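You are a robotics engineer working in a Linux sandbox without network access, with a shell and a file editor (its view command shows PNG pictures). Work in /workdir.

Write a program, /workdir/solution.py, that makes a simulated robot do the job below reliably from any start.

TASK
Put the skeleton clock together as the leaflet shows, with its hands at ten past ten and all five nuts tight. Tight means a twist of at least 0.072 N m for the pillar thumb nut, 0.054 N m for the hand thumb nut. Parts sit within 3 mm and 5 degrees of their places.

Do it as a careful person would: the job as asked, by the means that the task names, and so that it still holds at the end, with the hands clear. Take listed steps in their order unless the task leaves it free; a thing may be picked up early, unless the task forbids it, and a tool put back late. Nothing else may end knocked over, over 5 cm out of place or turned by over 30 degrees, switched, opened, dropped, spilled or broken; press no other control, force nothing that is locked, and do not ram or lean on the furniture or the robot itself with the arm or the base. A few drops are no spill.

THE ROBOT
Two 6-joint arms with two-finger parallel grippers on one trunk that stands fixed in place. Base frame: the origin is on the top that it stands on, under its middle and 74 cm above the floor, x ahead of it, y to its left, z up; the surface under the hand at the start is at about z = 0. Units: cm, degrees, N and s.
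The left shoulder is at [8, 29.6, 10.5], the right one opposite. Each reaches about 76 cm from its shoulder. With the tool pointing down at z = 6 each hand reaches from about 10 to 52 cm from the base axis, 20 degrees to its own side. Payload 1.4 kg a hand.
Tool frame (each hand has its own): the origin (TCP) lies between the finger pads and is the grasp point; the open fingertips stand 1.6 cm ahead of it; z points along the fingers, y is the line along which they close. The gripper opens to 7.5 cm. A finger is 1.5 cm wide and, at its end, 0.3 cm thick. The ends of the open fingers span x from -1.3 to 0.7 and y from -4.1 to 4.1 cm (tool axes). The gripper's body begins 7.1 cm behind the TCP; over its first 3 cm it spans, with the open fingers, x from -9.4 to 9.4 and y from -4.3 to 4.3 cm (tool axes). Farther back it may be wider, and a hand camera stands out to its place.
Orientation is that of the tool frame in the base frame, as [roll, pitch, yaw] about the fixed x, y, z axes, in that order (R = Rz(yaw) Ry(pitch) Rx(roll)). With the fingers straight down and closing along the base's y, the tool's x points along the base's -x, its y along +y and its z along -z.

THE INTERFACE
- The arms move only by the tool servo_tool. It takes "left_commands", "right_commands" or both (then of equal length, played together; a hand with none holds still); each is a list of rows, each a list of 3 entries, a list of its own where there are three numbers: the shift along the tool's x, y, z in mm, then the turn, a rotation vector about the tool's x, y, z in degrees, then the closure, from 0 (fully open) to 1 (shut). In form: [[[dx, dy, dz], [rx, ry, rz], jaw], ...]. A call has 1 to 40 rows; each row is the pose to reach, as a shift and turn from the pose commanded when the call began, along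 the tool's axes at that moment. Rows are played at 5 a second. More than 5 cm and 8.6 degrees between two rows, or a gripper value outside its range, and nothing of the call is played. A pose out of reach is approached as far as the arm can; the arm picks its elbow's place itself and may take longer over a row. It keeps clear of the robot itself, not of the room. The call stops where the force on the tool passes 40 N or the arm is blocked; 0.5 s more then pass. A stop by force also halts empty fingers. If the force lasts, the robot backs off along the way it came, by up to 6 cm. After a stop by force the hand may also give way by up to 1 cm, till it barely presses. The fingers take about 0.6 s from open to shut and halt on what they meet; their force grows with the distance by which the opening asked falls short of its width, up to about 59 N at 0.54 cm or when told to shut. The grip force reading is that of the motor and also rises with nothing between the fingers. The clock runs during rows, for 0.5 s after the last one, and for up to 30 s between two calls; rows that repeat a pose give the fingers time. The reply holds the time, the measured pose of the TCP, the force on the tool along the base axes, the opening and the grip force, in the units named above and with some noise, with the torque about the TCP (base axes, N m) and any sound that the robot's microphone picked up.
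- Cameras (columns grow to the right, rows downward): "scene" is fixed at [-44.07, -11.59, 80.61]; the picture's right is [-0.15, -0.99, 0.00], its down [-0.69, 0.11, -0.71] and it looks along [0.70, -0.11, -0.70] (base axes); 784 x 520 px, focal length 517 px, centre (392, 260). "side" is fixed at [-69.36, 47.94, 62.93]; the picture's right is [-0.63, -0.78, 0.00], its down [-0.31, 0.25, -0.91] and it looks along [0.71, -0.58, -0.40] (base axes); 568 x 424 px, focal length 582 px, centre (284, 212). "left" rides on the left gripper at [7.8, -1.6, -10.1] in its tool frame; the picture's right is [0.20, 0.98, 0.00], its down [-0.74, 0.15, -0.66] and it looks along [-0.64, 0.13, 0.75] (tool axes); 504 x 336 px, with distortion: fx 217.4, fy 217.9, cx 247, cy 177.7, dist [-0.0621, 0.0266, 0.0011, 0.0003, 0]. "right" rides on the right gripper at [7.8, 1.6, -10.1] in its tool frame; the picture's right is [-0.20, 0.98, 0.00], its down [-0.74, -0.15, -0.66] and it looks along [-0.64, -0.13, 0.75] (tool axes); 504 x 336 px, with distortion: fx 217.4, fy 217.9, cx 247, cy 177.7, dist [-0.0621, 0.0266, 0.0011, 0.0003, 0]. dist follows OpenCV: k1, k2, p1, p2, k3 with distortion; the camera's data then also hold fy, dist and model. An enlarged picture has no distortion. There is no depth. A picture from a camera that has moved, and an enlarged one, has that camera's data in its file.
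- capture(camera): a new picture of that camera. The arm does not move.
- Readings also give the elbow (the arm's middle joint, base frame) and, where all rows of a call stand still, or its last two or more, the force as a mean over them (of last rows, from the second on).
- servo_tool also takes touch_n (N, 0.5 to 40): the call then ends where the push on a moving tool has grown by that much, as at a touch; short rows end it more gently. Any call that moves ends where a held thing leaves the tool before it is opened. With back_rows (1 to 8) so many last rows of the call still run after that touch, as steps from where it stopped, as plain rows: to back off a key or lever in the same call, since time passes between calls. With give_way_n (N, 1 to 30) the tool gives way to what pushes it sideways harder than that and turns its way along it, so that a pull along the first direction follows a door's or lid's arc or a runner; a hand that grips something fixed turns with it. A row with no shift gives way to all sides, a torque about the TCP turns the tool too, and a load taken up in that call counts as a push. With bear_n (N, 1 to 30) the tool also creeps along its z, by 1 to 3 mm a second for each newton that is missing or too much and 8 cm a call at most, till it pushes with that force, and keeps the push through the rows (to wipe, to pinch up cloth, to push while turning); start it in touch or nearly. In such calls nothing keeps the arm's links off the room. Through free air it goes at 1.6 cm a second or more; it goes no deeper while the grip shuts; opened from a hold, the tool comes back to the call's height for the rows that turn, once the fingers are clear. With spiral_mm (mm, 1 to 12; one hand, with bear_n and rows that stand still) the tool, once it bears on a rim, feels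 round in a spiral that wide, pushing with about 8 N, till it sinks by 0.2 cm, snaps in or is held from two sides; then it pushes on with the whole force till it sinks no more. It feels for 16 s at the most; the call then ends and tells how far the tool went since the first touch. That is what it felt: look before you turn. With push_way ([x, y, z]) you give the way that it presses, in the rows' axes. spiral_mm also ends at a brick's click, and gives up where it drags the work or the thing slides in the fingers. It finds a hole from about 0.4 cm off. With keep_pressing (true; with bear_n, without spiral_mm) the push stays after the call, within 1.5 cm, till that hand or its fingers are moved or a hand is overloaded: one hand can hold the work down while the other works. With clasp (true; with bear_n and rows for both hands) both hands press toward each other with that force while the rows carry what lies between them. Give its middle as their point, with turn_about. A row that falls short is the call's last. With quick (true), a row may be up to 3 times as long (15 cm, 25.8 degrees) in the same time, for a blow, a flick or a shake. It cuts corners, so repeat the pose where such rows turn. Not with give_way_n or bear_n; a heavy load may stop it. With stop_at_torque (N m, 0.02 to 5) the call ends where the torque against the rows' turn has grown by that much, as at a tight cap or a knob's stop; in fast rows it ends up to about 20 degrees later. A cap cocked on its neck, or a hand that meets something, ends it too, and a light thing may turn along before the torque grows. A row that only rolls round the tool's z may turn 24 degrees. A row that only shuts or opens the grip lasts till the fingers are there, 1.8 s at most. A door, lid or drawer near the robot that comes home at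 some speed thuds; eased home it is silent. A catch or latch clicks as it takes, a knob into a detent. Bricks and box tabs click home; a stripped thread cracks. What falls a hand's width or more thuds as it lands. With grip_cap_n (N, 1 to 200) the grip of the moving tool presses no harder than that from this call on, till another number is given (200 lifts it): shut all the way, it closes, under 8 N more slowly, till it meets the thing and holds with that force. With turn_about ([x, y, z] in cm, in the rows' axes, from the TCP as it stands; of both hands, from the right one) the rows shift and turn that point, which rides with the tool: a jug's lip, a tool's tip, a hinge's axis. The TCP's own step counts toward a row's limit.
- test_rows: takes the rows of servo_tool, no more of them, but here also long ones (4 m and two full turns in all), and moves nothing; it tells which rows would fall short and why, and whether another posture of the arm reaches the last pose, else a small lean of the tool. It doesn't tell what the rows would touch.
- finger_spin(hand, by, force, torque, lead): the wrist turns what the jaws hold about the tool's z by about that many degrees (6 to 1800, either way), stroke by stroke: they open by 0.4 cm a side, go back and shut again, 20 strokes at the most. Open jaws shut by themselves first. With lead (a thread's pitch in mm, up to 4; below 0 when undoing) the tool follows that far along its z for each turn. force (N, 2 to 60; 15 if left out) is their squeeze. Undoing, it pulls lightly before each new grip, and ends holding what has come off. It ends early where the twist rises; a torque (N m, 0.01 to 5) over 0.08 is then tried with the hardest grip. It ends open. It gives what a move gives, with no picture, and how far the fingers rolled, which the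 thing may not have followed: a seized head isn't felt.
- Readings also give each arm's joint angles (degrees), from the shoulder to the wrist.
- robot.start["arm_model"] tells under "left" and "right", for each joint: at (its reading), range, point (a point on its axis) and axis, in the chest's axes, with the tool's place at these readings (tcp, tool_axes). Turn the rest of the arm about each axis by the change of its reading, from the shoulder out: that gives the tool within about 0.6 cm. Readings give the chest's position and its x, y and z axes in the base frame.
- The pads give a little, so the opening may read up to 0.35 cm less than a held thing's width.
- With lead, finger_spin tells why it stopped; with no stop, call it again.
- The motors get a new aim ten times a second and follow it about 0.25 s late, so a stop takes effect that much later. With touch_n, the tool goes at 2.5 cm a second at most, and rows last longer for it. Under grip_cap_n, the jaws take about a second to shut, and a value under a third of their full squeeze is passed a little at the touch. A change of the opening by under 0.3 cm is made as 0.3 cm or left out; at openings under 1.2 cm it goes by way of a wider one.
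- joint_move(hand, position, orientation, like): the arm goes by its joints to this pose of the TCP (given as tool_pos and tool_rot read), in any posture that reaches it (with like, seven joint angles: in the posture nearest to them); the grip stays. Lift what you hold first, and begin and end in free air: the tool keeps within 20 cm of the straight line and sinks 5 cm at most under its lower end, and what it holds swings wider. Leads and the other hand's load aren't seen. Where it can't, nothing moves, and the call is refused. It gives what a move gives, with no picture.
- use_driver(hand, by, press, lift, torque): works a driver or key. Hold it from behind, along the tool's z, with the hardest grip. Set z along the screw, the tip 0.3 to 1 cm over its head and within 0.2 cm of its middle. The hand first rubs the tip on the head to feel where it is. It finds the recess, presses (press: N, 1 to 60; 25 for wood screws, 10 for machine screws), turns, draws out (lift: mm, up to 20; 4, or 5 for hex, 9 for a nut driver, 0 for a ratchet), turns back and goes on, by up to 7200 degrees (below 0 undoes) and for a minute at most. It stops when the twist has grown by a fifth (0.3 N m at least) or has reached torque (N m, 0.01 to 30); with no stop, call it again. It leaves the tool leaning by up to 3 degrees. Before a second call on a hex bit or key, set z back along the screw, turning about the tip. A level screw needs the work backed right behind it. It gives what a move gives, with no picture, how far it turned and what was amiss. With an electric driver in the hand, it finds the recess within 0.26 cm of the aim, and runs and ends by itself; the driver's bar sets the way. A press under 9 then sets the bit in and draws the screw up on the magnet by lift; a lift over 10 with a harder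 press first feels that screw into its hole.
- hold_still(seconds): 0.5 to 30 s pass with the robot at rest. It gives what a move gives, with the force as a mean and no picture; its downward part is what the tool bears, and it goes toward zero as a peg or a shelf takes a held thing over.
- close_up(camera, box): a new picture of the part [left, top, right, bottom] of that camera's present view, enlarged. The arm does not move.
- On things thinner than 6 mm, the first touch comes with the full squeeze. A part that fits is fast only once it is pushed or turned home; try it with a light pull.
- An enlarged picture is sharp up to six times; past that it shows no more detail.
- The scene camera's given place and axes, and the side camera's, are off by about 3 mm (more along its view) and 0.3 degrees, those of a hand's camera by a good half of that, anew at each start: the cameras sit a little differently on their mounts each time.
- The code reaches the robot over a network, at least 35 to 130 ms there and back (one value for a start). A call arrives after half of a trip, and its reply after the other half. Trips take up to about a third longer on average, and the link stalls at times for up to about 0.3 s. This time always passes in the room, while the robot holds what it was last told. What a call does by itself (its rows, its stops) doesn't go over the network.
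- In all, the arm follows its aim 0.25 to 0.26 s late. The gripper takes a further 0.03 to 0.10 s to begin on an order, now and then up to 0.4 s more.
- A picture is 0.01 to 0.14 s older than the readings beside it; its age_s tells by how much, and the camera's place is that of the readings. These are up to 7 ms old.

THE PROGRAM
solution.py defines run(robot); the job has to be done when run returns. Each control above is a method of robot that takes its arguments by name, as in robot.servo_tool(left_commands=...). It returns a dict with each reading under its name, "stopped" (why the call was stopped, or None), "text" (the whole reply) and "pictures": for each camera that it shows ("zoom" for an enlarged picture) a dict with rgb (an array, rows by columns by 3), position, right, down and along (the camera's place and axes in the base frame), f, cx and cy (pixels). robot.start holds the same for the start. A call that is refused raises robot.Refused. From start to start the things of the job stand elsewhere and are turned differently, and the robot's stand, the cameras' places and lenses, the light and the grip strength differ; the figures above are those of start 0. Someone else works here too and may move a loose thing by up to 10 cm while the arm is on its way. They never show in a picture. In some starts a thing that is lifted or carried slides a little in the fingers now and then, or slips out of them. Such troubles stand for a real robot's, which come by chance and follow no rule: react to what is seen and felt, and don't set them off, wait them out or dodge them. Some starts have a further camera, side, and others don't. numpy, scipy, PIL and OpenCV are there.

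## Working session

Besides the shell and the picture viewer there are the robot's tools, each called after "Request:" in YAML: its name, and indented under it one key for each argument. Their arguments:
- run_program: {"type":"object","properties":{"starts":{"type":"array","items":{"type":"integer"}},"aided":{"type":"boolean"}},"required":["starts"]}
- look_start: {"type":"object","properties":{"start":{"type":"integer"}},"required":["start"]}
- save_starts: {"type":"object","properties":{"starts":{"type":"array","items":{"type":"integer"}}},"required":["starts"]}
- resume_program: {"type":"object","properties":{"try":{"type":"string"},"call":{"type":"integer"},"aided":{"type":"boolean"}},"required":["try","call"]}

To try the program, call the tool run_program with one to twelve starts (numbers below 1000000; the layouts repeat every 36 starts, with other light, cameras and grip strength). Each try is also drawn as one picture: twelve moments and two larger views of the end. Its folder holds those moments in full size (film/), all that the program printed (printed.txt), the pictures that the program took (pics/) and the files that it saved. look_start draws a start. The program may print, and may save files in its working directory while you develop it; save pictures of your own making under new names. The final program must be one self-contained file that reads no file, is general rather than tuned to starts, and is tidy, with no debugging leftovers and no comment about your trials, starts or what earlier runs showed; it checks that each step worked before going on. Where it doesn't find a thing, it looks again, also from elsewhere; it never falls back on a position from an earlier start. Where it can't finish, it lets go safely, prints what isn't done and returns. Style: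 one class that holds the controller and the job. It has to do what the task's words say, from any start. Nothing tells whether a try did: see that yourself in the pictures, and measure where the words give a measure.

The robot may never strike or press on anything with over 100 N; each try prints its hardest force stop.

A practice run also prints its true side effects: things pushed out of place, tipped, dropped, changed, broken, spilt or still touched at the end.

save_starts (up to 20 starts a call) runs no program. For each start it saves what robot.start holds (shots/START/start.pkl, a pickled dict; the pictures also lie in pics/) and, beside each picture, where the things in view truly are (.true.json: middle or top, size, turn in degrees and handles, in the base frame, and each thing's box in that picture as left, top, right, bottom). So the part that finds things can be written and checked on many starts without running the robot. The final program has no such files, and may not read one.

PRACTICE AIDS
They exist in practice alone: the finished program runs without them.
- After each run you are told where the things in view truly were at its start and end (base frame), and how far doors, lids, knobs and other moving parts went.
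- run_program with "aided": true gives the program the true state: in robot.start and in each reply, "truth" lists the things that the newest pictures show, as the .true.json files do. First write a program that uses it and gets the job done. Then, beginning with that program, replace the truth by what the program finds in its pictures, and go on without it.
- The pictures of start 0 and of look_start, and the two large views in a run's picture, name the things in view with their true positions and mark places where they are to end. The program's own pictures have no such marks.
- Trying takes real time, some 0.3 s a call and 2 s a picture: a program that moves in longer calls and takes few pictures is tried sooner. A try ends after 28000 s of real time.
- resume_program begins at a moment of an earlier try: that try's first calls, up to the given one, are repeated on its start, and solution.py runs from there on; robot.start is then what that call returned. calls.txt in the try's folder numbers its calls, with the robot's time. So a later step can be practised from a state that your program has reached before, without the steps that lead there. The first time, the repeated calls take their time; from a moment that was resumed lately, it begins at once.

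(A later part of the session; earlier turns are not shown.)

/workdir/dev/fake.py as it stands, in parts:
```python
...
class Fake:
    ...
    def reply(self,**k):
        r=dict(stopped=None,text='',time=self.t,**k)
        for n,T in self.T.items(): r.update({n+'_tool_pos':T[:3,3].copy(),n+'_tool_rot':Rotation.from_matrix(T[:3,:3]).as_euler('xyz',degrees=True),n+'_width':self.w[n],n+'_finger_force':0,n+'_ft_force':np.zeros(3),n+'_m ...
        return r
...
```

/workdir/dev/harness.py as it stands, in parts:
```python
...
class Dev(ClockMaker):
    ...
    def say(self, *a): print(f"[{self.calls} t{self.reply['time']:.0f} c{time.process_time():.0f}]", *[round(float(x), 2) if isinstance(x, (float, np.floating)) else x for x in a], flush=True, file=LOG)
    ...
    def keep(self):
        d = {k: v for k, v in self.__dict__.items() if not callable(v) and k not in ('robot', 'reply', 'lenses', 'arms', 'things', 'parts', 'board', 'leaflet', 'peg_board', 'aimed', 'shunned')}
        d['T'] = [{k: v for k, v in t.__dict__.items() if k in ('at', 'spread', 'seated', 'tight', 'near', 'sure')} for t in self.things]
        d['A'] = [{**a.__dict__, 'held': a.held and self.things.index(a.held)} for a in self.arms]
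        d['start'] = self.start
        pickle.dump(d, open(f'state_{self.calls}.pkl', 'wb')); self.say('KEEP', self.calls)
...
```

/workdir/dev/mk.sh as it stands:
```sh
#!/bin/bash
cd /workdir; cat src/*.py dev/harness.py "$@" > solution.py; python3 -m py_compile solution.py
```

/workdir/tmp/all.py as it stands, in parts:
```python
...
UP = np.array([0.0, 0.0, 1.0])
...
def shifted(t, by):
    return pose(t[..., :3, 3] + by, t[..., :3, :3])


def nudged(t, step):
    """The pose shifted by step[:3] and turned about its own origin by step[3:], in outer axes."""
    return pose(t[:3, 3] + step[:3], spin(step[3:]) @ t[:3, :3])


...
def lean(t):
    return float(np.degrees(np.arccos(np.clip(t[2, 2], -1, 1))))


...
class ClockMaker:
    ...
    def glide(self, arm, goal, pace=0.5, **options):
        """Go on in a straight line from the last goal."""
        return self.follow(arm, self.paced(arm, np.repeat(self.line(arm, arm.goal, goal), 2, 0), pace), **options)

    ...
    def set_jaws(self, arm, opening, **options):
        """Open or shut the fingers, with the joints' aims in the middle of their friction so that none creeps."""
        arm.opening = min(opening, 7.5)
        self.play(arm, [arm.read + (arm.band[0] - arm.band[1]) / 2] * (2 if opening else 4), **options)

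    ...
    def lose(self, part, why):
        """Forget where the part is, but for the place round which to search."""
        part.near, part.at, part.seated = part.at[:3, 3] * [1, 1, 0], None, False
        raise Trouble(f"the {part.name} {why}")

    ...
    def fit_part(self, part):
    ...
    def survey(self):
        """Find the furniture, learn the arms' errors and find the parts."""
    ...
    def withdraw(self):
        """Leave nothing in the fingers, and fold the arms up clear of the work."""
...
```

```bash
cd /workdir && grep -n "TROUBLE" runs/040_*/log.txt | cut -c1-150 | awk -F'TROUBLE' '{c[$1 ~ /x/ ? 0:0]++; print}' | grep -v "cannot be reached\|on the way" | head -70; grep -h "leaves\|left the\|thud\|slid" runs/0[34]*/log.txt | cut -c1-260 | head -20
```

```text
runs/040_start0/log.txt:572:[730 t1423 c87] TROUBLE the pillar nut 3 does not get tight
runs/040_start1/log.txt:838:[1045 t1903 c121] TROUBLE the dial does not go down to its seat
runs/040_start12/log.txt:513:[612 t1128 c79] TROUBLE the backboard is not where it was
runs/040_start12/log.txt:698:[884 t1786 c99] TROUBLE the minute wheel is not where it was
runs/040_start13/log.txt:245:[259 t335 c82] TROUBLE the large wheel is not where it was
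runs/040_start13/log.txt:273:[294 t395 c93] TROUBLE the arm was stopped on its way down
runs/040_start13/log.txt:277:[301 t415 c98] TROUBLE the arm was stopped on its way down
runs/040_start13/log.txt:281:[308 t429 c103] TROUBLE the arm was stopped on its way down
runs/040_start13/log.txt:287:[321 t453 c108] TROUBLE the arm was stopped on its way down
runs/040_start13/log.txt:293:[333 t480 c118] TROUBLE the arm was stopped on its way down
runs/040_start13/log.txt:295:[336 t485 c129] TROUBLE no free way for the arm
runs/040_start13/log.txt:298:[340 t500 c141] TROUBLE no free way for the arm
runs/040_start13/log.txt:301:[344 t516 c153] TROUBLE no free way for the arm
runs/040_start13/log.txt:304:[348 t533 c165] TROUBLE no free way for the arm
runs/040_start13/log.txt:307:[352 t549 c178] TROUBLE no free way for the arm
runs/040_start13/log.txt:310:[356 t566 c190] TROUBLE no free way for the arm
runs/040_start14/log.txt:218:[237 t343 c55] TROUBLE the anchor is not where it was
runs/040_start14/log.txt:271:[296 t392 c66] TROUBLE the anchor is not where it was
runs/040_start14/log.txt:467:[566 t721 c121] TROUBLE the anchor is not where it was
runs/040_start14/log.txt:595:[714 t890 c154] TROUBLE the anchor is not where it was
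runs/040_start14/log.txt:837:[1001 t1190 c215] TROUBLE the anchor is not where it was
runs/040_start14/log.txt:1083:[1284 t1496 c276] TROUBLE the anchor is not where it was
runs/040_start15/log.txt:534:[661 t1198 c74] TROUBLE the pillar nut 3 slipped out of the fingers
runs/040_start15/log.txt:908:[1125 t2095 c109] TROUBLE the dial does not go onto its pin
runs/040_start16/log.txt:284:[300 t380 c88] TROUBLE the copper wheel slipped out of the fingers
runs/040_start16/log.txt:540:[602 t910 c114] TROUBLE the pillar nut 1 does not get tight
runs/040_start16/log.txt:556:[627 t950 c115] TROUBLE the pillar nut 1 does not get tight
runs/040_start16/log.txt:569:[647 t984 c116] TROUBLE the pillar nut 1 does not get tight
runs/040_start16/log.txt:576:[659 t1005 c117] TROUBLE the pillar nut 1 does not get tight
runs/040_start16/log.txt:588:[679 t1034 c118] TROUBLE the pillar nut 1 does not get tight
runs/040_start16/log.txt:596:[692 t1056 c118] TROUBLE the pillar nut 1 does not get tight
runs/040_start21/log.txt:215:[222 t294 c44] TROUBLE the anchor was not caught by the fingers
runs/040_start21/log.txt:217:[227 t301 c45] TROUBLE the anchor is not where it was
runs/040_start21/log.txt:463:[612 t694 c110] TROUBLE the anchor is not where it was
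runs/040_start21/log.txt:837:[1044 t1092 c194] TROUBLE the anchor was not found
runs/040_start21/log.txt:1131:[1451 t1484 c263] TROUBLE the anchor was not found
runs/040_start21/log.txt:1463:[1867 t1875 c338] TROUBLE the anchor is not where it was
runs/040_start21/log.txt:1736:[2264 t2249 c412] TROUBLE the anchor is not where it was
runs/040_start21/log.txt:1966:[2646 t2600 c473] TROUBLE the anchor is not where it was
runs/040_start21/log.txt:2221:[3026 t2962 c546] TROUBLE the anchor is not where it was
runs/040_start24/log.txt:274:[331 t401 c111] TROUBLE the barrel is not where it was
runs/040_start24/log.txt:926:[1144 t2072 c188] TROUBLE the arm was stopped on its way down
runs/040_start24/log.txt:930:[1151 t2082 c189] TROUBLE the arm was stopped on its way down
runs/040_start24/log.txt:934:[1158 t2097 c191] TROUBLE the arm was stopped on its way down
runs/040_start24/log.txt:938:[1165 t2109 c194] TROUBLE the arm was stopped on its way down
runs/040_start24/log.txt:942:[1172 t2122 c197] TROUBLE the arm was stopped on its way down
runs/040_start24/log.txt:946:[1180 t2140 c200] TROUBLE the arm was stopped on its way down
runs/040_start32/log.txt:145:[165 t233 c36] TROUBLE the arm was stopped on its way
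runs/040_start32/log.txt:156:[181 t258 c39] TROUBLE the large wheel slipped out of the fingers
runs/040_start35/log.txt:267:[273 t358 c67] TROUBLE the anchor slipped out of the fingers
runs/040_start35/log.txt:563:[675 t758 c134] TROUBLE the anchor was not found
runs/040_start35/log.txt:850:[1071 t1159 c205] TROUBLE the anchor was not found
runs/040_start35/log.txt:1082:[1353 t1420 c259] TROUBLE the anchor is not where it was
runs/040_start35/log.txt:1384:[1766 t1815 c332] TROUBLE the anchor is not where it was
runs/040_start35/log.txt:1449:[1840 t1880 c349] TROUBLE the anchor is not where it was
runs/040_start35/log.txt:1644:[2111 t2151 c400] TROUBLE the anchor is not where it was
runs/040_start35/log.txt:1939:[2517 t2531 c472] TROUBLE the anchor was not found
runs/040_start35/log.txt:2134:[2784 t2810 c527] TROUBLE the anchor is not where it was
runs/040_start35/log.txt:2352:[3067 t3080 c577] TROUBLE the anchor is not where it was
runs/040_start6/log.txt:362:[387 t516 c72] TROUBLE the backboard is not where it was
runs/040_start6/log.txt:806:[996 t1832 c116] TROUBLE the minute wheel is not where it was
runs/040_start6/log.txt:1124:[1362 t2357 c155] TROUBLE the dial does not go onto its pin
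runs/040_start6/log.txt:1343:[1643 t2893 c177] TROUBLE the hand nut does not get tight
   !! 359 servo_tool stopped in row 9 (left hand): the held thing left the tool; the commanded pose is now the measured one | time: 464.6 left joints allow a turn about the tool's z of: [130.0, -110.0] stopped in row 9 (left hand): the held thing left the tool
   !! 608 servo_tool stopped in row 3 (left hand): the held thing left the tool; the commanded pose is now the measured one | time: 1135.3 left joints allow a turn about the tool's z of: [230.0, -10.0] stopped in row 3 (left hand): the held thing left the tool
   !! 627 servo_tool stopped in row 2 (left hand): the held thing left the tool; the commanded pose is now the measured one | time: 1171.0 left joints allow a turn about the tool's z of: [240.0, 0.0] stopped in row 2 (left hand): the held thing left the tool; 
   !! 660 servo_tool stopped in row 3 (left hand): the held thing left the tool; the commanded pose is now the measured one | time: 1227.9 left joints allow a turn about the tool's z of: [230.0, -10.0] stopped in row 3 (left hand): the held thing left the tool
   !! 328 servo_tool stopped in row 9 (right hand): the held thing left the tool; the commanded pose is now the measured one | time: 479.3 right joints allow a turn about the tool's z of: [130.0, -110.0] stopped in row 9 (right hand): the held thing left the t
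   !! 289 servo_tool stopped in row 6 (right hand): the held thing left the tool; the commanded pose is now the measured one | time: 408.8 right joints allow a turn about the tool's z of: [160.0, -90.0] stopped in row 6 (right hand): the held thing left the to
   !! 317 servo_tool stopped in row 9 (right hand): the held thing left the tool; the commanded pose is now the measured one | time: 451.4 right joints allow a turn about the tool's z of: [140.0, -110.0] stopped in row 9 (right hand): the held thing left the t
   !! 450 servo_tool stopped in row 9 (left hand): the held thing left the tool; the commanded pose is now the measured one | time: 616.5 left joints allow a turn about the tool's z of: [180.0, -60.0] stopped in row 9 (left hand): the held thing left the tool;
   !! 860 servo_tool stopped in row 4 (right hand): the held thing left the tool; the commanded pose is now the measured one | time: 1722.5 right joints allow a turn about the tool's z of: [230.0, -10.0] stopped in row 4 (right hand): the held thing left the t
   !! 873 servo_tool stopped in row 4 (right hand): the held thing left the tool; the commanded pose is now the measured one | time: 1742.1 right joints allow a turn about the tool's z of: [230.0, -10.0] stopped in row 4 (right hand): the held thing left the t
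    guesses = [guess for _, guess in slide(view, solid, turned, reach, grain=grain)]
  File "solution.py", line 469, in slide
   !! 660 servo_tool stopped in row 9 (right hand): the held thing left the tool; the commanded pose is now the measured one | time: 1197.5 right joints allow a turn about the tool's z of: [90.0, -150.0] stopped in row 9 (right hand): the held thing left the t
   !! 299 servo_tool stopped in row 7 (right hand): the held thing left the tool; the commanded pose is now the measured one | time: 378.9 right joints allow a turn about the tool's z of: [110.0, -130.0] stopped in row 7 (right hand): the held thing left the t
   !! 594 servo_tool stopped in row 4 (left hand): the held thing left the tool; the commanded pose is now the measured one | time: 902.7 left joints allow a turn about the tool's z of: [230.0, -10.0] stopped in row 4 (left hand): the held thing left the tool;
   !! 600 servo_tool stopped in row 4 (left hand): the held thing left the tool; the commanded pose is now the measured one | time: 908.0 left joints allow a turn about the tool's z of: [240.0, 0.0] stopped in row 4 (left hand): the held thing left the tool; t
   !! 614 servo_tool stopped in row 3 (left hand): the held thing left the tool; the commanded pose is now the measured one | time: 931.5 left joints allow a turn about the tool's z of: [230.0, -10.0] stopped in row 3 (left hand): the held thing left the tool;
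   !! 645 servo_tool stopped in row 4 (left hand): the held thing left the tool; the commanded pose is now the measured one | time: 982.2 left joints allow a turn about the tool's z of: [240.0, 0.0] stopped in row 4 (left hand): the held thing left the tool; t
   !! 671 servo_tool stopped in row 3 (left hand): the held thing left the tool; the commanded pose is now the measured one | time: 1026.5 left joints allow a turn about the tool's z of: [230.0, -10.0] stopped in row 3 (left hand): the held thing left the tool
   !! 690 servo_tool stopped in row 4 (left hand): the held thing left the tool; the commanded pose is now the measured one | time: 1054.5 left joints allow a turn about the tool's z of: [240.0, 0.0] stopped in row 4 (left hand): the held thing left the tool; 
```

```bash
cd /workdir && cat > dev/p9.py <<'E'
class Drop(Dev):
    limit=1900; todo=None
    def lift(self,arm,least):
        p=arm.held
        if p is not None and p.name in self.todo and not p.seated:
            self.todo.remove(p.name); self.glide(arm,shifted(arm.goal,UP*3.3),.8)
            a=self.random.uniform(0,6.3); self.glide(arm,nudged(arm.goal,np.array([0,0,0,np.cos(a),np.sin(a),0])*.07))
            arm.held=None; self.set_jaws(arm,p.width+1.2); self.say('DROP',p.name); self.lose(p,'was dropped')
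        super().lift(arm,least)
    def advance(self,p):
        if p.at is not None and lean(p.at)>6: self.keep(); self.say('TIPPED',p.name,p.at[:3,3],lean(p.at))
        super().advance(p)
@guard
def run(robot):
    c=Drop(robot); c.random=np.random.default_rng(int(robot.start['left_tool_pos'][0]*100)%1000); k=c.random.integers(6)
    c.todo=['anchor','escape wheel',['large wheel','copper wheel'][k%2],'cannon pinion',['front plate','minute wheel','barrel'][k%3]]
    c.survey(); c.keep()
    for p in c.parts[:12]:
        if p.twist: continue
        try: c.fit_part(p); c.keep(); print(p.name,round(c.reply['time']),end='; ')
        except Trouble as e: print('STOP',e); break
    c.withdraw()
E
dev/mk.sh dev/p9.py; rm -f STOP
```

```text
(no output)
```

Request:
run_program:
  starts: [2,4,8,9,11,17,18,20,22,23,25,27]

```text
start 2: the program ran to its end; ended at 1905 s after 1692 calls; force stops 0; side effects: none; picture: runs/041_start2/film.png
truly, at the start (base frame, cm): clock backboard middle [19.9, -8.7, 6.3], turned 7.0 degrees; mainspring barrel middle [35.2, 37.3, 1.4], turned 82.0 degrees; large clock wheel middle [51.9, 16.5, 1.8], turned -122.0 degrees; copper clock wheel middle [11.7, 8.9, 1.9], turned -146.0 degrees; escape wheel middle [36.4, -8.3, 2.2], turned -117.0 degrees; clock anchor middle [33.5, 16.5, 3.2], turned -65.0 degrees; clock front plate middle [30.7, -27.3, 1.2], turned 89.0 degrees; cannon pinion middle [43.6, 28.1, 2.4], turned -71.0 degrees; minute wheel middle [47.1, -0.3, 0.7], turned -36.0 degrees; hour wheel middle [40.6, -0.5, 1.1], turned 0.0 degrees; clock dial middle [19.5, -47.1, 1.3], turned -16.0 degrees; hour hand middle [43.2, -45.2, 0.4], turned 12.0 degrees; minute hand middle [37.1, -54.8,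 0.4], turned 141.0 degrees; pillar thumb nut middle [35.9, -1.4, 0.5], turned 166.0 degrees; pillar thumb nut middle [43.0, -10.6, 0.5], turned 103.0 degrees; pillar thumb nut middle [43.2, -28.0, 0.5], turned 23.0 degrees
truly, at the end (base frame, cm): clock backboard middle [19.9, -8.7, 6.3], turned 7.0 degrees; mainspring barrel middle [16.8, -9.8, 4.0], turned -60.0 degrees; large clock wheel middle [19.9, -8.7, 4.4], turned -178.0 degrees; escape wheel middle [36.4, -8.3, 2.2], turned -117.0 degrees; clock anchor middle [32.3, 16.0, 3.1], turned -74.0 degrees; clock front plate middle [30.7, -27.3, 1.2], turned 89.0 degrees; cannon pinion middle [43.6, 28.1, 2.4], turned -71.0 degrees; minute wheel middle [47.1, -0.3, 0.7], turned -36.0 degrees; hour wheel middle [40.6, -0.5, 1.1], turned 0.0 degrees; clock dial middle [19.5, -47.1, 1.3], turned -16.0 degrees; minute hand middle [37.1, -54.8, 0.4], turned 141.0 degrees; pillar thumb nut middle [35.9, -1.4, 0.5], turned 166.0 degrees; pillar thumb nut middle [43.0, -10.6, 0.5], turned 103.0 degrees; hand thumb nut middle [30.3, -44.0, 0.5], turned -131.0 degrees; tuning dial middle [28.8, 59.5, 1.3], turned -90.0 degrees; terminal thumb nut middle [38.3, 59.0, 0.6], turned -90.0 degrees
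barrel 235; large wheel 287; copper wheel 365; FAILED TimeoutError() ['follow:933', 'play:912', 'call:2118']

start 4: the program ran to its end; ended at 1306 s after 818 calls; force stops 0; side effects: none; picture: runs/041_start4/film.png
truly, at the start (base frame, cm): clock backboard middle [22.0, 1.1, 6.3], turned -85.0 degrees; mainspring barrel middle [17.6, 23.5, 1.4], turned 2.0 degrees; large clock wheel middle [17.7, 34.1, 1.8], turned 136.0 degrees; copper clock wheel middle [22.8, 15.9, 2.9], turned -172.0 degrees; escape wheel middle [37.6, 7.9, 2.2], turned 157.0 degrees; clock anchor middle [31.4, 44.6, 2.2], turned -6.0 degrees; clock front plate middle [23.8, -19.0, 1.2], turned -105.0 degrees; cannon pinion middle [45.9, 30.6, 1.4], turned -44.0 degrees; minute wheel middle [48.1, 21.0, 0.7], turned -175.0 degrees; hour wheel middle [51.8, 36.9, 1.1], turned -134.0 degrees; clock dial middle [22.1, -37.6, 1.3], turned -99.0 degrees; hour hand middle [51.5, -23.2, 0.4], turned 25.0 degrees; minute hand middle [34.7, -39.8, 0.4], turned 111.0 degrees; pillar thumb nut middle [38.2, 1.0, 0.5], turned 172.0 degrees; pillar thumb nut middle [47.0, -1.6, 0.5], turned -151.0 degrees; pillar thumb nut middle [36.2, -29.4, 0.5], turned -34.0 degrees
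truly, at the end (base frame, cm): clock backboard middle [22.0, 1.1, 6.3], turned -85.0 degrees; mainspring barrel middle [20.9, 4.2, 4.0], turned -99.0 degrees; large clock wheel middle [22.0, 1.1, 4.4], turned -126.0 degrees; copper clock wheel middle [23.5, -1.5, 4.5], turned 178.0 degrees; escape wheel middle [37.6, 7.9, 2.2], turned 157.0 degrees; clock anchor middle [32.9, -8.9, 1.0], turned -47.0 degrees; clock front plate middle [23.8, -19.0, 1.2], turned -105.0 degrees; cannon pinion middle [45.9, 30.6, 1.4], turned -44.0 degrees; minute wheel middle [48.1, 21.0, 0.7], turned -175.0 degrees; hour wheel middle [51.8, 36.9, 1.1], turned -134.0 degrees; clock dial middle [22.1, -37.6, 1.3], turned -99.0 degrees; hour hand middle [51.5, -23.2, 0.4], turned 25.0 degrees; minute hand middle [34.7, -39.8, 0.4], turned 111.0 degrees; pillar thumb nut middle [38.2, 1.0, 0.5], turned 172.0 degrees; pillar thumb nut middle [47.0, -1.6, 0.5], turned -151.0 degrees; pillar thumb nut middle [36.2, -29.4, 0.5], turned -34.0 degrees
barrel 238; large wheel 420; copper wheel 460; STOP the anchor does not come to rest in its place
done

start 8: the program ran to its end; ended at 1180 s after 866 calls; force stops 0; side effects: none; picture: runs/041_start8/film.png
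truly, at the start (base frame, cm): clock backboard middle [25.8, 20.4, 6.3], turned 96.0 degrees; mainspring barrel middle [48.0, 58.6, 1.4], turned -85.0 degrees; large clock wheel middle [36.0, 49.9, 2.8], turned -96.0 degrees; copper clock wheel middle [31.2, 64.7, 1.9], turned 46.0 degrees; escape wheel middle [42.2, 25.4, 2.2], turned 29.0 degrees; clock anchor middle [46.7, 41.6, 2.2], turned -54.0 degrees; clock front plate middle [16.2, 0.2, 1.2], turned 95.0 degrees; cannon pinion middle [43.5, 30.4, 1.4], turned -28.0 degrees; minute wheel middle [43.7, 14.5, 0.7], turned 78.0 degrees; hour wheel middle [18.6, 44.6, 1.1], turned 68.0 degrees; clock dial middle [17.4, -17.6, 1.3], turned -88.0 degrees; hour hand middle [41.6, -16.9, 0.4], turned -59.0 degrees; minute hand middle [47.1, -29.3, 0.4], turned -64.0 degrees; pillar thumb nut middle [49.3, 5.3, 0.5], turned 105.0 degrees; pillar thumb nut middle [32.4, -0.6, 0.5], turned -123.0 degrees; pillar thumb nut middle [45.4, 7.5, 0.5], turned 121.0 degrees
truly, at the end (base frame, cm): clock backboard middle [25.8, 20.4, 6.3], turned 96.0 degrees; mainspring barrel middle [26.9, 17.3, 4.0], turned 177.0 degrees; large clock wheel middle [25.8, 20.3, 4.4], turned -148.0 degrees; copper clock wheel middle [24.2, 22.9, 4.5], turned -70.0 degrees; escape wheel middle [22.4, 20.9, 4.8], turned 39.0 degrees; clock anchor middle [22.6, 18.8, 4.8], turned 97.0 degrees; clock front plate middle [25.8, 20.4, 8.3], turned 96.0 degrees; cannon pinion middle [25.8, 20.4, 9.7], turned -121.0 degrees; minute wheel middle [26.9, 22.5, 9.0], turned 115.0 degrees; hour wheel middle [18.6, 44.6, 1.1], turned 68.0 degrees; clock dial middle [17.4, -17.6, 1.3], turned -88.0 degrees; hour hand middle [41.6, -16.9, 0.4], turned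 -59.0 degrees; minute hand middle [47.1, -29.3, 0.4], turned -64.0 degrees; pillar thumb nut middle [49.3, 5.3, 0.5], turned 105.0 degrees; pillar thumb nut middle [32.4, -0.6, 0.5], turned -123.0 degrees; pillar thumb nut middle [45.4, 7.5, 0.5], turned 121.0 degrees
barrel 239; large wheel 388; copper wheel 432; anchor 675; escape wheel 751; front plate 798; minute wheel 838; cannon pinion 1169; done

start 9: the program ran to its end; ended at 1021 s after 793 calls; force stops 0; side effects: none; picture: runs/041_start9/film.png
truly, at the start (base frame, cm): clock backboard middle [36.1, 22.6, 6.3], turned 2.0 degrees; mainspring barrel middle [28.4, 68.2, 1.4], turned -90.0 degrees; large clock wheel middle [47.7, 63.9, 1.8], turned 100.0 degrees; copper clock wheel middle [24.1, 41.7, 2.9], turned 8.0 degrees; escape wheel middle [53.2, 54.0, 2.2], turned 45.0 degrees; clock anchor middle [42.7, 42.8, 3.2], turned 174.0 degrees; clock front plate middle [18.2, 4.2, 1.2], turned -111.0 degrees; cannon pinion middle [28.1, 57.7, 2.4], turned 179.0 degrees; minute wheel middle [25.5, 48.9, 1.7], turned -141.0 degrees; hour wheel middle [12.7, 53.4, 1.1], turned 88.0 degrees; clock dial middle [13.6, -12.3, 1.3], turned 93.0 degrees; hour hand middle [31.3, -18.8, 0.4], turned -102.0 degrees; minute hand middle [32.4, -25.0, 0.4], turned -41.0 degrees; pillar thumb nut middle [49.4, 13.8, 0.5], turned -9.0 degrees; pillar thumb nut middle [38.6, 7.1, 0.5], turned -63.0 degrees; hand thumb nut middle [61.6, -7.4, 0.5], turned 32.0 degrees
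truly, at the end (base frame, cm): clock backboard middle [36.1, 22.6, 6.3], turned 2.0 degrees; mainspring barrel middle [32.9, 21.7, 4.0], turned -133.0 degrees; large clock wheel middle [36.1, 22.6, 4.4], turned 43.0 degrees; copper clock wheel middle [38.8, 24.0, 4.5], turned -35.0 degrees; escape wheel middle [36.9, 25.9, 4.8], turned 162.0 degrees; clock anchor middle [34.8, 25.9, 4.8], turned 2.0 degrees; clock front plate middle [36.1, 22.6, 8.3], turned 2.0 degrees; cannon pinion middle [36.1, 22.6, 9.7], turned 105.0 degrees; minute wheel middle [38.1, 21.2, 9.0], turned 131.0 degrees; hour wheel middle [12.7, 53.4, 1.1], turned 88.0 degrees; clock dial middle [13.6, -12.3, 1.3], turned 93.0 degrees; hour hand middle [31.3, -18.8, 0.4], turned -102.0 degrees; minute hand middle [32.4, -25.0, 0.4], turned -41.0 degrees; pillar thumb nut middle [49.4, 13.8, 0.5], turned -9.0 degrees; pillar thumb nut middle [29.3, 3.4, 0.5], turned 50.0 degrees; pillar thumb nut middle [38.4, -1.6, 0.5], turned -79.0 degrees
barrel 277; large wheel 324; copper wheel 394; anchor 588; escape wheel 824; front plate 876; minute wheel 944; cannon pinion 1012; done

start 11: the program ran to its end; ended at 982 s after 686 calls; force stops 0; side effects: none; picture: runs/041_start11/film.png
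truly, at the start (base frame, cm): clock backboard middle [26.7, 12.9, 6.3], turned -82.0 degrees; mainspring barrel middle [47.8, 41.0, 1.4], turned 52.0 degrees; large clock wheel middle [20.5, 37.0, 2.8], turned -160.0 degrees; copper clock wheel middle [39.9, 49.1, 2.9], turned -45.0 degrees; escape wheel middle [35.7, 28.7, 3.2], turned -91.0 degrees; clock anchor middle [47.9, 13.2, 2.2], turned 67.0 degrees; clock front plate middle [28.0, -10.2, 1.2], turned -68.0 degrees; cannon pinion middle [38.4, 55.1, 1.4], turned 18.0 degrees; minute wheel middle [41.3, 21.9, 0.7], turned -115.0 degrees; hour wheel middle [19.4, 45.4, 1.8], turned -7.0 degrees; clock dial middle [29.5, -31.5, 1.3], turned -159.0 degrees; hour hand middle [38.4, -19.8, 0.4], turned 7.0 degrees; minute hand middle [49.7, -35.4, 0.4], turned 137.0 degrees; pillar thumb nut middle [40.9, 8.9, 0.5], turned 71.0 degrees; pillar thumb nut middle [38.1, -5.3, 0.5], turned 152.0 degrees; pillar thumb nut middle [47.7, -6.6, 0.5], turned 178.0 degrees
truly, at the end (base frame, cm): clock backboard middle [26.7, 12.9, 6.3], turned -82.0 degrees; mainspring barrel middle [25.5, 16.0, 4.0], turned -27.0 degrees; large clock wheel middle [26.7, 12.8, 4.4], turned 104.0 degrees; copper clock wheel middle [28.4, 10.4, 4.5], turned -89.0 degrees; escape wheel middle [30.1, 12.4, 4.8], turned -77.0 degrees; clock anchor middle [29.8, 14.5, 4.8], turned -82.0 degrees; clock front plate middle [26.7, 12.8, 8.3], turned -82.0 degrees; cannon pinion middle [26.7, 12.9, 9.7], turned -63.0 degrees; minute wheel middle [25.5, 10.7, 9.0], turned 176.0 degrees; hour wheel middle [19.4, 45.4, 1.8], turned -7.0 degrees; clock dial middle [29.5, -31.5, 1.3], turned -159.0 degrees; hour hand middle [38.4, -19.8,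 0.4], turned 7.0 degrees; minute hand middle [49.7, -35.4, 0.4], turned 137.0 degrees; pillar thumb nut middle [40.9, 8.9, 0.5], turned 71.0 degrees; pillar thumb nut middle [38.1, -5.3, 0.5], turned 152.0 degrees; pillar thumb nut middle [47.7, -6.6, 0.5], turned 178.0 degrees
barrel 263; large wheel 314; copper wheel 387; anchor 666; escape wheel 748; front plate 849; minute wheel 893; cannon pinion 971; done

start 17: the program ran to its end; ended at 281 s after 287 calls; force stops 0; side effects: none; picture: runs/041_start17/film.png
truly, at the start (base frame, cm): clock backboard middle [30.7, 13.6, 6.3], turned -92.0 degrees; mainspring barrel middle [49.6, 40.8, 1.4], turned -5.0 degrees; large clock wheel middle [12.6, 37.7, 1.8], turned -155.0 degrees; copper clock wheel middle [13.3, 9.8, 1.9], turned 121.0 degrees; escape wheel middle [10.4, 16.7, 2.2], turned -173.0 degrees; clock anchor middle [39.7, 36.9, 3.2], turned -113.0 degrees; clock front plate middle [35.6, -3.6, 1.2], turned 0.0 degrees; cannon pinion middle [43.6, 15.6, 1.4], turned -137.0 degrees; minute wheel middle [23.2, 29.4, 1.7], turned -44.0 degrees; hour wheel middle [26.6, 55.6, 1.1], turned -127.0 degrees; clock dial middle [16.7, -16.5, 1.3], turned -39.0 degrees; hour hand middle [42.1, -24.2, 0.4], turned -157.0 degrees; minute hand middle [57.6, -27.3, 0.4], turned 144.0 degrees; pillar thumb nut middle [45.3, 2.5, 0.5], turned -98.0 degrees; pillar thumb nut middle [46.4, 9.4, 0.5], turned 115.0 degrees; pillar thumb nut middle [47.7, -10.6, 0.5], turned -67.0 degrees
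truly, at the end (base frame, cm): clock backboard middle [30.7, 13.6, 6.3], turned -92.0 degrees; mainspring barrel middle [30.1, 16.9, 4.0], turned -119.0 degrees; large clock wheel middle [12.6, 37.7, 1.8], turned -155.0 degrees; copper clock wheel middle [13.3, 9.8, 1.9], turned 121.0 degrees; escape wheel middle [10.4, 16.7, 2.2], turned -173.0 degrees; clock anchor middle [39.7, 36.9, 3.2], turned -113.0 degrees; clock front plate middle [35.6, -3.6, 1.2], turned 0.0 degrees; cannon pinion middle [43.6, 15.6, 1.4], turned -137.0 degrees; minute wheel middle [23.2, 29.4, 1.7], turned -44.0 degrees; hour wheel middle [26.6, 55.6, 1.1], turned -127.0 degrees; clock dial middle [16.7, -16.5, 1.3], turned -39.0 degrees; pillar thumb nut middle [45.3, 2.5, 0.5], turned -98.0 degrees; pillar thumb nut middle [46.4, 9.4, 0.5], turned 115.0 degrees; pillar thumb nut middle [47.7, -10.6, 0.5], turned -67.0 degrees; pillar thumb nut middle [38.2, -16.8, 0.5], turned -150.0 degrees; hand thumb nut middle [53.0, -14.8, 0.5], turned -48.0 degrees
barrel 245; FAILED ValueError('cannot reshape array of size 0 into shape (0,newaxis)') ['advance:1990', 'fetch:1663', 'leeroom:1575']

start 18: the program ran to its end; ended at 911 s after 684 calls; force stops 0; side effects: none; picture: runs/041_start18/film.png
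truly, at the start (base frame, cm): clock backboard middle [20.9, 13.5, 6.3], turned 171.0 degrees; mainspring barrel middle [32.0, 33.9, 2.4], turned -87.0 degrees; large clock wheel middle [40.9, 31.5, 2.8], turned -162.0 degrees; copper clock wheel middle [55.1, 44.2, 1.9], turned 156.0 degrees; escape wheel middle [43.1, 11.9, 2.2], turned 126.0 degrees; clock anchor middle [43.3, -5.8, 2.2], turned 144.0 degrees; clock front plate middle [22.7, -8.4, 1.2], turned 7.0 degrees; cannon pinion middle [30.2, 52.7, 1.4], turned 30.0 degrees; minute wheel middle [24.8, 52.7, 0.7], turned 123.0 degrees; hour wheel middle [21.6, 45.3, 1.8], turned -20.0 degrees; clock dial middle [21.2, -29.0, 1.3], turned -79.0 degrees; hour hand middle [48.9, -27.7, 0.4], turned -161.0 degrees; minute hand middle [39.3, -40.1, 0.4], turned -96.0 degrees; pillar thumb nut middle [48.7, -9.9, 0.5], turned -105.0 degrees; pillar thumb nut middle [38.2, -18.7, 0.5], turned 141.0 degrees; pillar thumb nut middle [48.7, -18.1, 0.5], turned 107.0 degrees
truly, at the end (base frame, cm): clock backboard middle [20.9, 13.5, 6.3], turned 171.0 degrees; mainspring barrel middle [24.2, 13.8, 4.0], turned -127.0 degrees; large clock wheel middle [20.9, 13.5, 4.4], turned 164.0 degrees; copper clock wheel middle [18.0, 12.6, 4.5], turned 37.0 degrees; escape wheel middle [19.5, 10.4, 4.8], turned 44.0 degrees; clock anchor middle [21.5, 10.0, 4.8], turned 171.0 degrees; clock front plate middle [20.9, 13.5, 8.3], turned 171.0 degrees; cannon pinion middle [20.9, 13.5, 9.7], turned -92.0 degrees; minute wheel middle [19.1, 15.2, 9.0], turned 37.0 degrees; hour wheel middle [21.6, 45.3, 1.8], turned -20.0 degrees; clock dial middle [21.2, -29.0, 1.3], turned -79.0 degrees; minute hand middle [39.3, -40.1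, 0.4], turned -96.0 degrees; wheel peg board middle [33.3, 37.0, 1.0], turned -90.0 degrees; tuning dial middle [28.8, 79.5, 1.3], turned -90.0 degrees; terminal thumb nut middle [38.3, 79.0, 0.6], turned -90.0 degrees
barrel 212; large wheel 253; copper wheel 332; anchor 413; escape wheel 673; front plate 781; minute wheel 826; cannon pinion 898; done

start 20: the program ran to its end; ended at 480 s after 496 calls; force stops 0; side effects: none; picture: runs/041_start20/film.png
truly, at the start (base frame, cm): clock backboard middle [28.1, 6.3, 6.3], turned -85.0 degrees; mainspring barrel middle [42.9, 11.7, 1.4], turned -102.0 degrees; large clock wheel middle [18.6, 38.1, 1.8], turned -34.0 degrees; copper clock wheel middle [6.1, 15.1, 1.9], turned 129.0 degrees; escape wheel middle [26.8, 23.0, 3.2], turned -139.0 degrees; clock anchor middle [43.4, 28.4, 3.2], turned -101.0 degrees; clock front plate middle [33.7, -14.0, 1.2], turned -106.0 degrees; cannon pinion middle [47.5, 35.9, 2.4], turned 41.0 degrees; minute wheel middle [26.3, 33.4, 1.5], turned 98.0 degrees; hour wheel middle [47.0, 42.6, 2.1], turned -167.0 degrees; clock dial middle [36.2, -41.3, 1.3], turned -78.0 degrees; hour hand middle [49.9, -17.9, 0.4], turned -21.0 degrees; minute hand middle [50.6, -37.3, 0.4], turned -96.0 degrees; pillar thumb nut middle [42.4, -0.2, 0.5], turned 129.0 degrees; pillar thumb nut middle [48.7, -4.1, 0.5], turned -80.0 degrees; pillar thumb nut middle [47.1, 4.3, 0.5], turned 3.0 degrees
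truly, at the end (base frame, cm): clock backboard middle [28.1, 6.3, 6.3], turned -85.0 degrees; mainspring barrel middle [27.0, 9.5, 4.0], turned -143.0 degrees; large clock wheel middle [28.1, 6.3, 4.4], turned -60.0 degrees; copper clock wheel middle [8.8, 8.6, 1.9], turned -133.0 degrees; escape wheel middle [26.8, 23.0, 3.2], turned -139.0 degrees; clock anchor middle [43.4, 28.4, 3.2], turned -101.0 degrees; clock front plate middle [33.7, -14.0, 1.2], turned -106.0 degrees; cannon pinion middle [47.5, 35.9, 2.4], turned 41.0 degrees; minute wheel middle [26.3, 33.4, 1.5], turned 98.0 degrees; hour wheel middle [47.0, 42.6, 2.1], turned -167.0 degrees; clock dial middle [36.2, -41.3, 1.3], turned -78.0 degrees; pillar thumb nut middle [42.4, -0.2, 0.5], turned 129.0 degrees; pillar thumb nut middle [48.7, -4.1, 0.5], turned -80.0 degrees; pillar thumb nut middle [47.1, 4.3, 0.5], turned 3.0 degrees; tuning dial middle [28.8, 74.5, 1.3], turned -90.0 degrees; wheel peg board middle [37.6, 32.7, 1.0], turned -93.0 degrees
barrel 226; large wheel 268; STOP the copper wheel cannot be reached
done

start 22: the program ran to its end; ended at 700 s after 461 calls; force stops 0; side effects: none; picture: runs/041_start22/film.png
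truly, at the start (base frame, cm): clock backboard middle [27.4, -5.6, 6.3], turned -3.0 degrees; mainspring barrel middle [31.1, 35.3, 1.4], turned 43.0 degrees; large clock wheel middle [9.1, 8.7, 1.8], turned -34.0 degrees; copper clock wheel middle [47.4, 28.3, 1.9], turned 66.0 degrees; escape wheel middle [48.0, 11.2, 2.2], turned -39.0 degrees; clock anchor middle [41.9, -7.3, 2.2], turned 154.0 degrees; clock front plate middle [26.8, -22.9, 1.2], turned -78.0 degrees; cannon pinion middle [35.3, -16.9, 1.4], turned -170.0 degrees; minute wheel middle [31.6, 8.9, 1.7], turned -89.0 degrees; hour wheel middle [38.0, 21.6, 2.1], turned -155.0 degrees; clock dial middle [14.0, -47.5, 1.3], turned -71.0 degrees; hour hand middle [31.5, -49.5, 0.4], turned -103.0 degrees; minute hand middle [39.9, -56.1, 0.4], turned -88.0 degrees; pillar thumb nut middle [39.7, -11.8, 0.5], turned -163.0 degrees; pillar thumb nut middle [48.5, -23.5, 0.5], turned -142.0 degrees; pillar thumb nut middle [36.8, -30.6, 0.5], turned -148.0 degrees
truly, at the end (base frame, cm): clock backboard middle [27.4, -5.6, 6.3], turned -3.0 degrees; mainspring barrel middle [24.1, -6.3, 4.0], turned -110.0 degrees; large clock wheel middle [27.4, -5.6, 4.4], turned -79.0 degrees; copper clock wheel middle [30.1, -4.5, 4.5], turned 62.0 degrees; escape wheel middle [48.3, 11.9, 2.2], turned -41.0 degrees; clock anchor middle [26.3, -2.3, 4.8], turned -3.0 degrees; clock front plate middle [26.8, -22.9, 1.2], turned -78.0 degrees; cannon pinion middle [35.3, -16.9, 1.4], turned -170.0 degrees; minute wheel middle [31.6, 8.9, 1.7], turned -89.0 degrees; hour wheel middle [38.0, 21.6, 2.1], turned -155.0 degrees; clock dial middle [14.0, -47.5, 1.3], turned -71.0 degrees; hour hand middle [31.5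, -49.5, 0.4], turned -103.0 degrees; minute hand middle [39.9, -56.1, 0.4], turned -88.0 degrees; pillar thumb nut middle [36.8, -30.6, 0.5], turned -148.0 degrees; pillar thumb nut middle [41.4, -40.8, 0.5], turned 60.0 degrees; hand thumb nut middle [44.2, -29.6, 0.5], turned 62.0 degrees
barrel 234; large wheel 292; copper wheel 381; anchor 603; FAILED ValueError('cannot reshape array of size 0 into shape (0,newaxis)') ['advance:1990', 'fetch:1663', 'leeroom:1575']

start 23: the program ran to its end; ended at 1027 s after 732 calls; force stops 0; side effects: none; picture: runs/041_start23/film.png
truly, at the start (base frame, cm): clock backboard middle [29.6, 24.4, 6.3], turned 89.0 degrees; mainspring barrel middle [43.5, 56.2, 2.4], turned 122.0 degrees; large clock wheel middle [38.1, 47.0, 2.8], turned 127.0 degrees; copper clock wheel middle [46.1, 24.7, 1.9], turned 33.0 degrees; escape wheel middle [28.4, 41.6, 3.2], turned 67.0 degrees; clock anchor middle [39.6, 11.4, 2.2], turned -149.0 degrees; clock front plate middle [13.6, 7.0, 1.2], turned -73.0 degrees; cannon pinion middle [14.0, 26.0, 1.4], turned 49.0 degrees; minute wheel middle [33.9, 68.3, 0.7], turned 36.0 degrees; hour wheel middle [8.1, 57.9, 1.1], turned -136.0 degrees; clock dial middle [13.1, -11.0, 1.3], turned 150.0 degrees; hour hand middle [49.3, -11.0, 0.4], turned -122.0 degrees; minute hand middle [50.8, -29.7, 0.4], turned 55.0 degrees; pillar thumb nut middle [45.6, 14.9, 0.5], turned 48.0 degrees; pillar thumb nut middle [34.2, 3.5, 0.5], turned -100.0 degrees; pillar thumb nut middle [41.3, -2.7, 0.5], turned 90.0 degrees
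truly, at the end (base frame, cm): clock backboard middle [29.6, 24.4, 6.3], turned 89.0 degrees; mainspring barrel middle [30.3, 21.1, 4.0], turned 31.0 degrees; large clock wheel middle [29.6, 24.4, 4.4], turned 83.0 degrees; copper clock wheel middle [28.3, 27.1, 4.5], turned 123.0 degrees; escape wheel middle [26.3, 25.3, 4.8], turned 37.0 degrees; clock anchor middle [26.2, 23.2, 4.8], turned 89.0 degrees; clock front plate middle [29.6, 24.4, 8.3], turned 89.0 degrees; cannon pinion middle [12.2, 24.4, 0.5], turned 156.0 degrees; minute wheel middle [31.0, 26.3, 9.0], turned 6.0 degrees; hour wheel middle [8.1, 57.9, 1.1], turned -136.0 degrees; clock dial middle [13.1, -11.0, 1.3], turned 150.0 degrees; hour hand middle [49.3, -11.0, 0.4], turned -122.0 degrees; minute hand middle [50.8, -29.7, 0.4], turned 55.0 degrees; pillar thumb nut middle [45.6, 14.9, 0.5], turned 48.0 degrees; pillar thumb nut middle [34.2, 3.5, 0.5], turned -100.0 degrees; pillar thumb nut middle [41.3, -2.7, 0.5], turned 90.0 degrees
barrel 284; large wheel 332; copper wheel 403; anchor 542; escape wheel 617; front plate 667; minute wheel 710; STOP the cannon pinion cannot be reached
done

start 25: the program ran to its end; ended at 1272 s after 922 calls; force stops 0; side effects: none; picture: runs/041_start25/film.png
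truly, at the start (base frame, cm): clock backboard middle [30.4, -7.6, 6.3], turned -1.0 degrees; mainspring barrel middle [42.1, 30.0, 2.0], turned 131.0 degrees; large clock wheel middle [31.8, 35.6, 1.8], turned 162.0 degrees; copper clock wheel middle [46.5, 16.8, 1.9], turned -80.0 degrees; escape wheel middle [34.0, 3.6, 2.2], turned -75.0 degrees; clock front plate middle [24.4, -25.1, 1.2], turned 11.0 degrees; cannon pinion middle [8.1, -3.7, 1.4], turned 4.0 degrees; minute wheel middle [44.8, 1.6, 0.7], turned -146.0 degrees; hour wheel middle [28.8, 26.1, 2.1], turned 8.0 degrees; clock dial middle [15.5, -48.7, 1.3], turned -51.0 degrees; hour hand middle [51.0, -39.4, 0.4], turned -22.0 degrees; minute hand middle [32.1, -55.4, 0.4], turned -171.0 degrees; pillar thumb nut middle [39.1, -19.9, 0.5], turned 45.0 degrees; pillar thumb nut middle [43.7, -17.8, 0.5], turned -148.0 degrees; pillar thumb nut middle [40.1, -36.6, 0.5], turned -109.0 degrees; pillar thumb nut middle [46.1, -36.6, 0.5], turned -175.0 degrees
truly, at the end (base frame, cm): clock backboard middle [30.4, -7.6, 6.3], turned -1.0 degrees; mainspring barrel middle [27.2, -8.3, 4.0], turned 85.0 degrees; large clock wheel middle [30.5, -7.6, 4.4], turned 89.0 degrees; copper clock wheel middle [33.2, -6.3, 4.5], turned -111.0 degrees; escape wheel middle [31.4, -4.3, 4.8], turned 5.0 degrees; clock anchor middle [29.3, -4.2, 4.8], turned -1.0 degrees; clock front plate middle [30.5, -7.6, 8.3], turned -1.0 degrees; cannon pinion middle [30.4, -7.6, 9.7], turned -158.0 degrees; minute wheel middle [32.4, -9.1, 9.0], turned -153.0 degrees; hour wheel middle [28.8, 26.1, 2.1], turned 8.0 degrees; clock dial middle [15.5, -48.7, 1.3], turned -51.0 degrees; hour hand middle [51.0, -39.4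, 0.4], turned -22.0 degrees; minute hand middle [32.1, -55.4, 0.4], turned -171.0 degrees; pillar thumb nut middle [39.1, -19.9, 0.5], turned 45.0 degrees; pillar thumb nut middle [43.7, -17.8, 0.5], turned -148.0 degrees; pillar thumb nut middle [40.1, -36.6, 0.5], turned -109.0 degrees
barrel 360; large wheel 435; copper wheel 510; anchor 690; escape wheel 952; front plate 1040; minute wheel 1081; cannon pinion 1263; done

start 27: the program ran to its end; ended at 878 s after 649 calls; force stops 0; side effects: none; picture: runs/041_start27/film.png
truly, at the start (base frame, cm): clock backboard middle [22.4, 4.8, 6.3], turned -91.0 degrees; mainspring barrel middle [5.8, 9.3, 1.4], turned -158.0 degrees; large clock wheel middle [39.8, 13.1, 1.8], turned -159.0 degrees; copper clock wheel middle [30.2, 24.4, 2.9], turned 34.0 degrees; escape wheel middle [37.7, 2.4, 2.2], turned 79.0 degrees; clock anchor middle [31.1, 32.3, 3.2], turned 93.0 degrees; clock front plate middle [14.9, -16.7, 1.2], turned -86.0 degrees; cannon pinion middle [42.3, 25.4, 1.4], turned 97.0 degrees; minute wheel middle [26.9, 49.2, 0.7], turned 78.0 degrees; hour wheel middle [0.9, 41.4, 1.1], turned 175.0 degrees; clock dial middle [24.8, -36.7, 1.3], turned 10.0 degrees; hour hand middle [36.2, -29.2, 0.4], turned -17.0 degrees; minute hand middle [50.0, -30.9, 0.4], turned 161.0 degrees; pillar thumb nut middle [31.2, -8.8, 0.5], turned 42.0 degrees; pillar thumb nut middle [35.2, -7.9, 0.5], turned -157.0 degrees; pillar thumb nut middle [36.9, -13.4, 0.5], turned 177.0 degrees
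truly, at the end (base frame, cm): clock backboard middle [22.4, 4.8, 6.3], turned -91.0 degrees; mainspring barrel middle [21.6, 8.0, 4.0], turned -174.0 degrees; large clock wheel middle [22.4, 4.8, 4.4], turned 169.0 degrees; copper clock wheel middle [23.6, 2.1, 4.5], turned -14.0 degrees; escape wheel middle [25.7, 3.9, 4.8], turned 94.0 degrees; clock anchor middle [25.7, 6.0, 4.8], turned -91.0 degrees; clock front plate middle [22.5, 4.8, 8.3], turned -91.0 degrees; cannon pinion middle [22.4, 4.8, 9.7], turned -84.0 degrees; minute wheel middle [21.1, 2.9, 9.0], turned -117.0 degrees; hour wheel middle [0.9, 41.4, 1.1], turned 175.0 degrees; clock dial middle [24.8, -36.7, 1.3], turned 10.0 degrees; hour hand middle [36.2, -29.2, 0.4], turned -17.0 degrees; minute hand middle [50.0, -30.9, 0.4], turned 161.0 degrees; pillar thumb nut middle [31.2, -8.8, 0.5], turned 42.0 degrees; pillar thumb nut middle [35.2, -7.9, 0.5], turned -157.0 degrees; pillar thumb nut middle [36.9, -13.4, 0.5], turned 177.0 degrees
barrel 196; large wheel 248; copper wheel 332; anchor 413; escape wheel 488; front plate 582; minute wheel 668; cannon pinion 867; done
```

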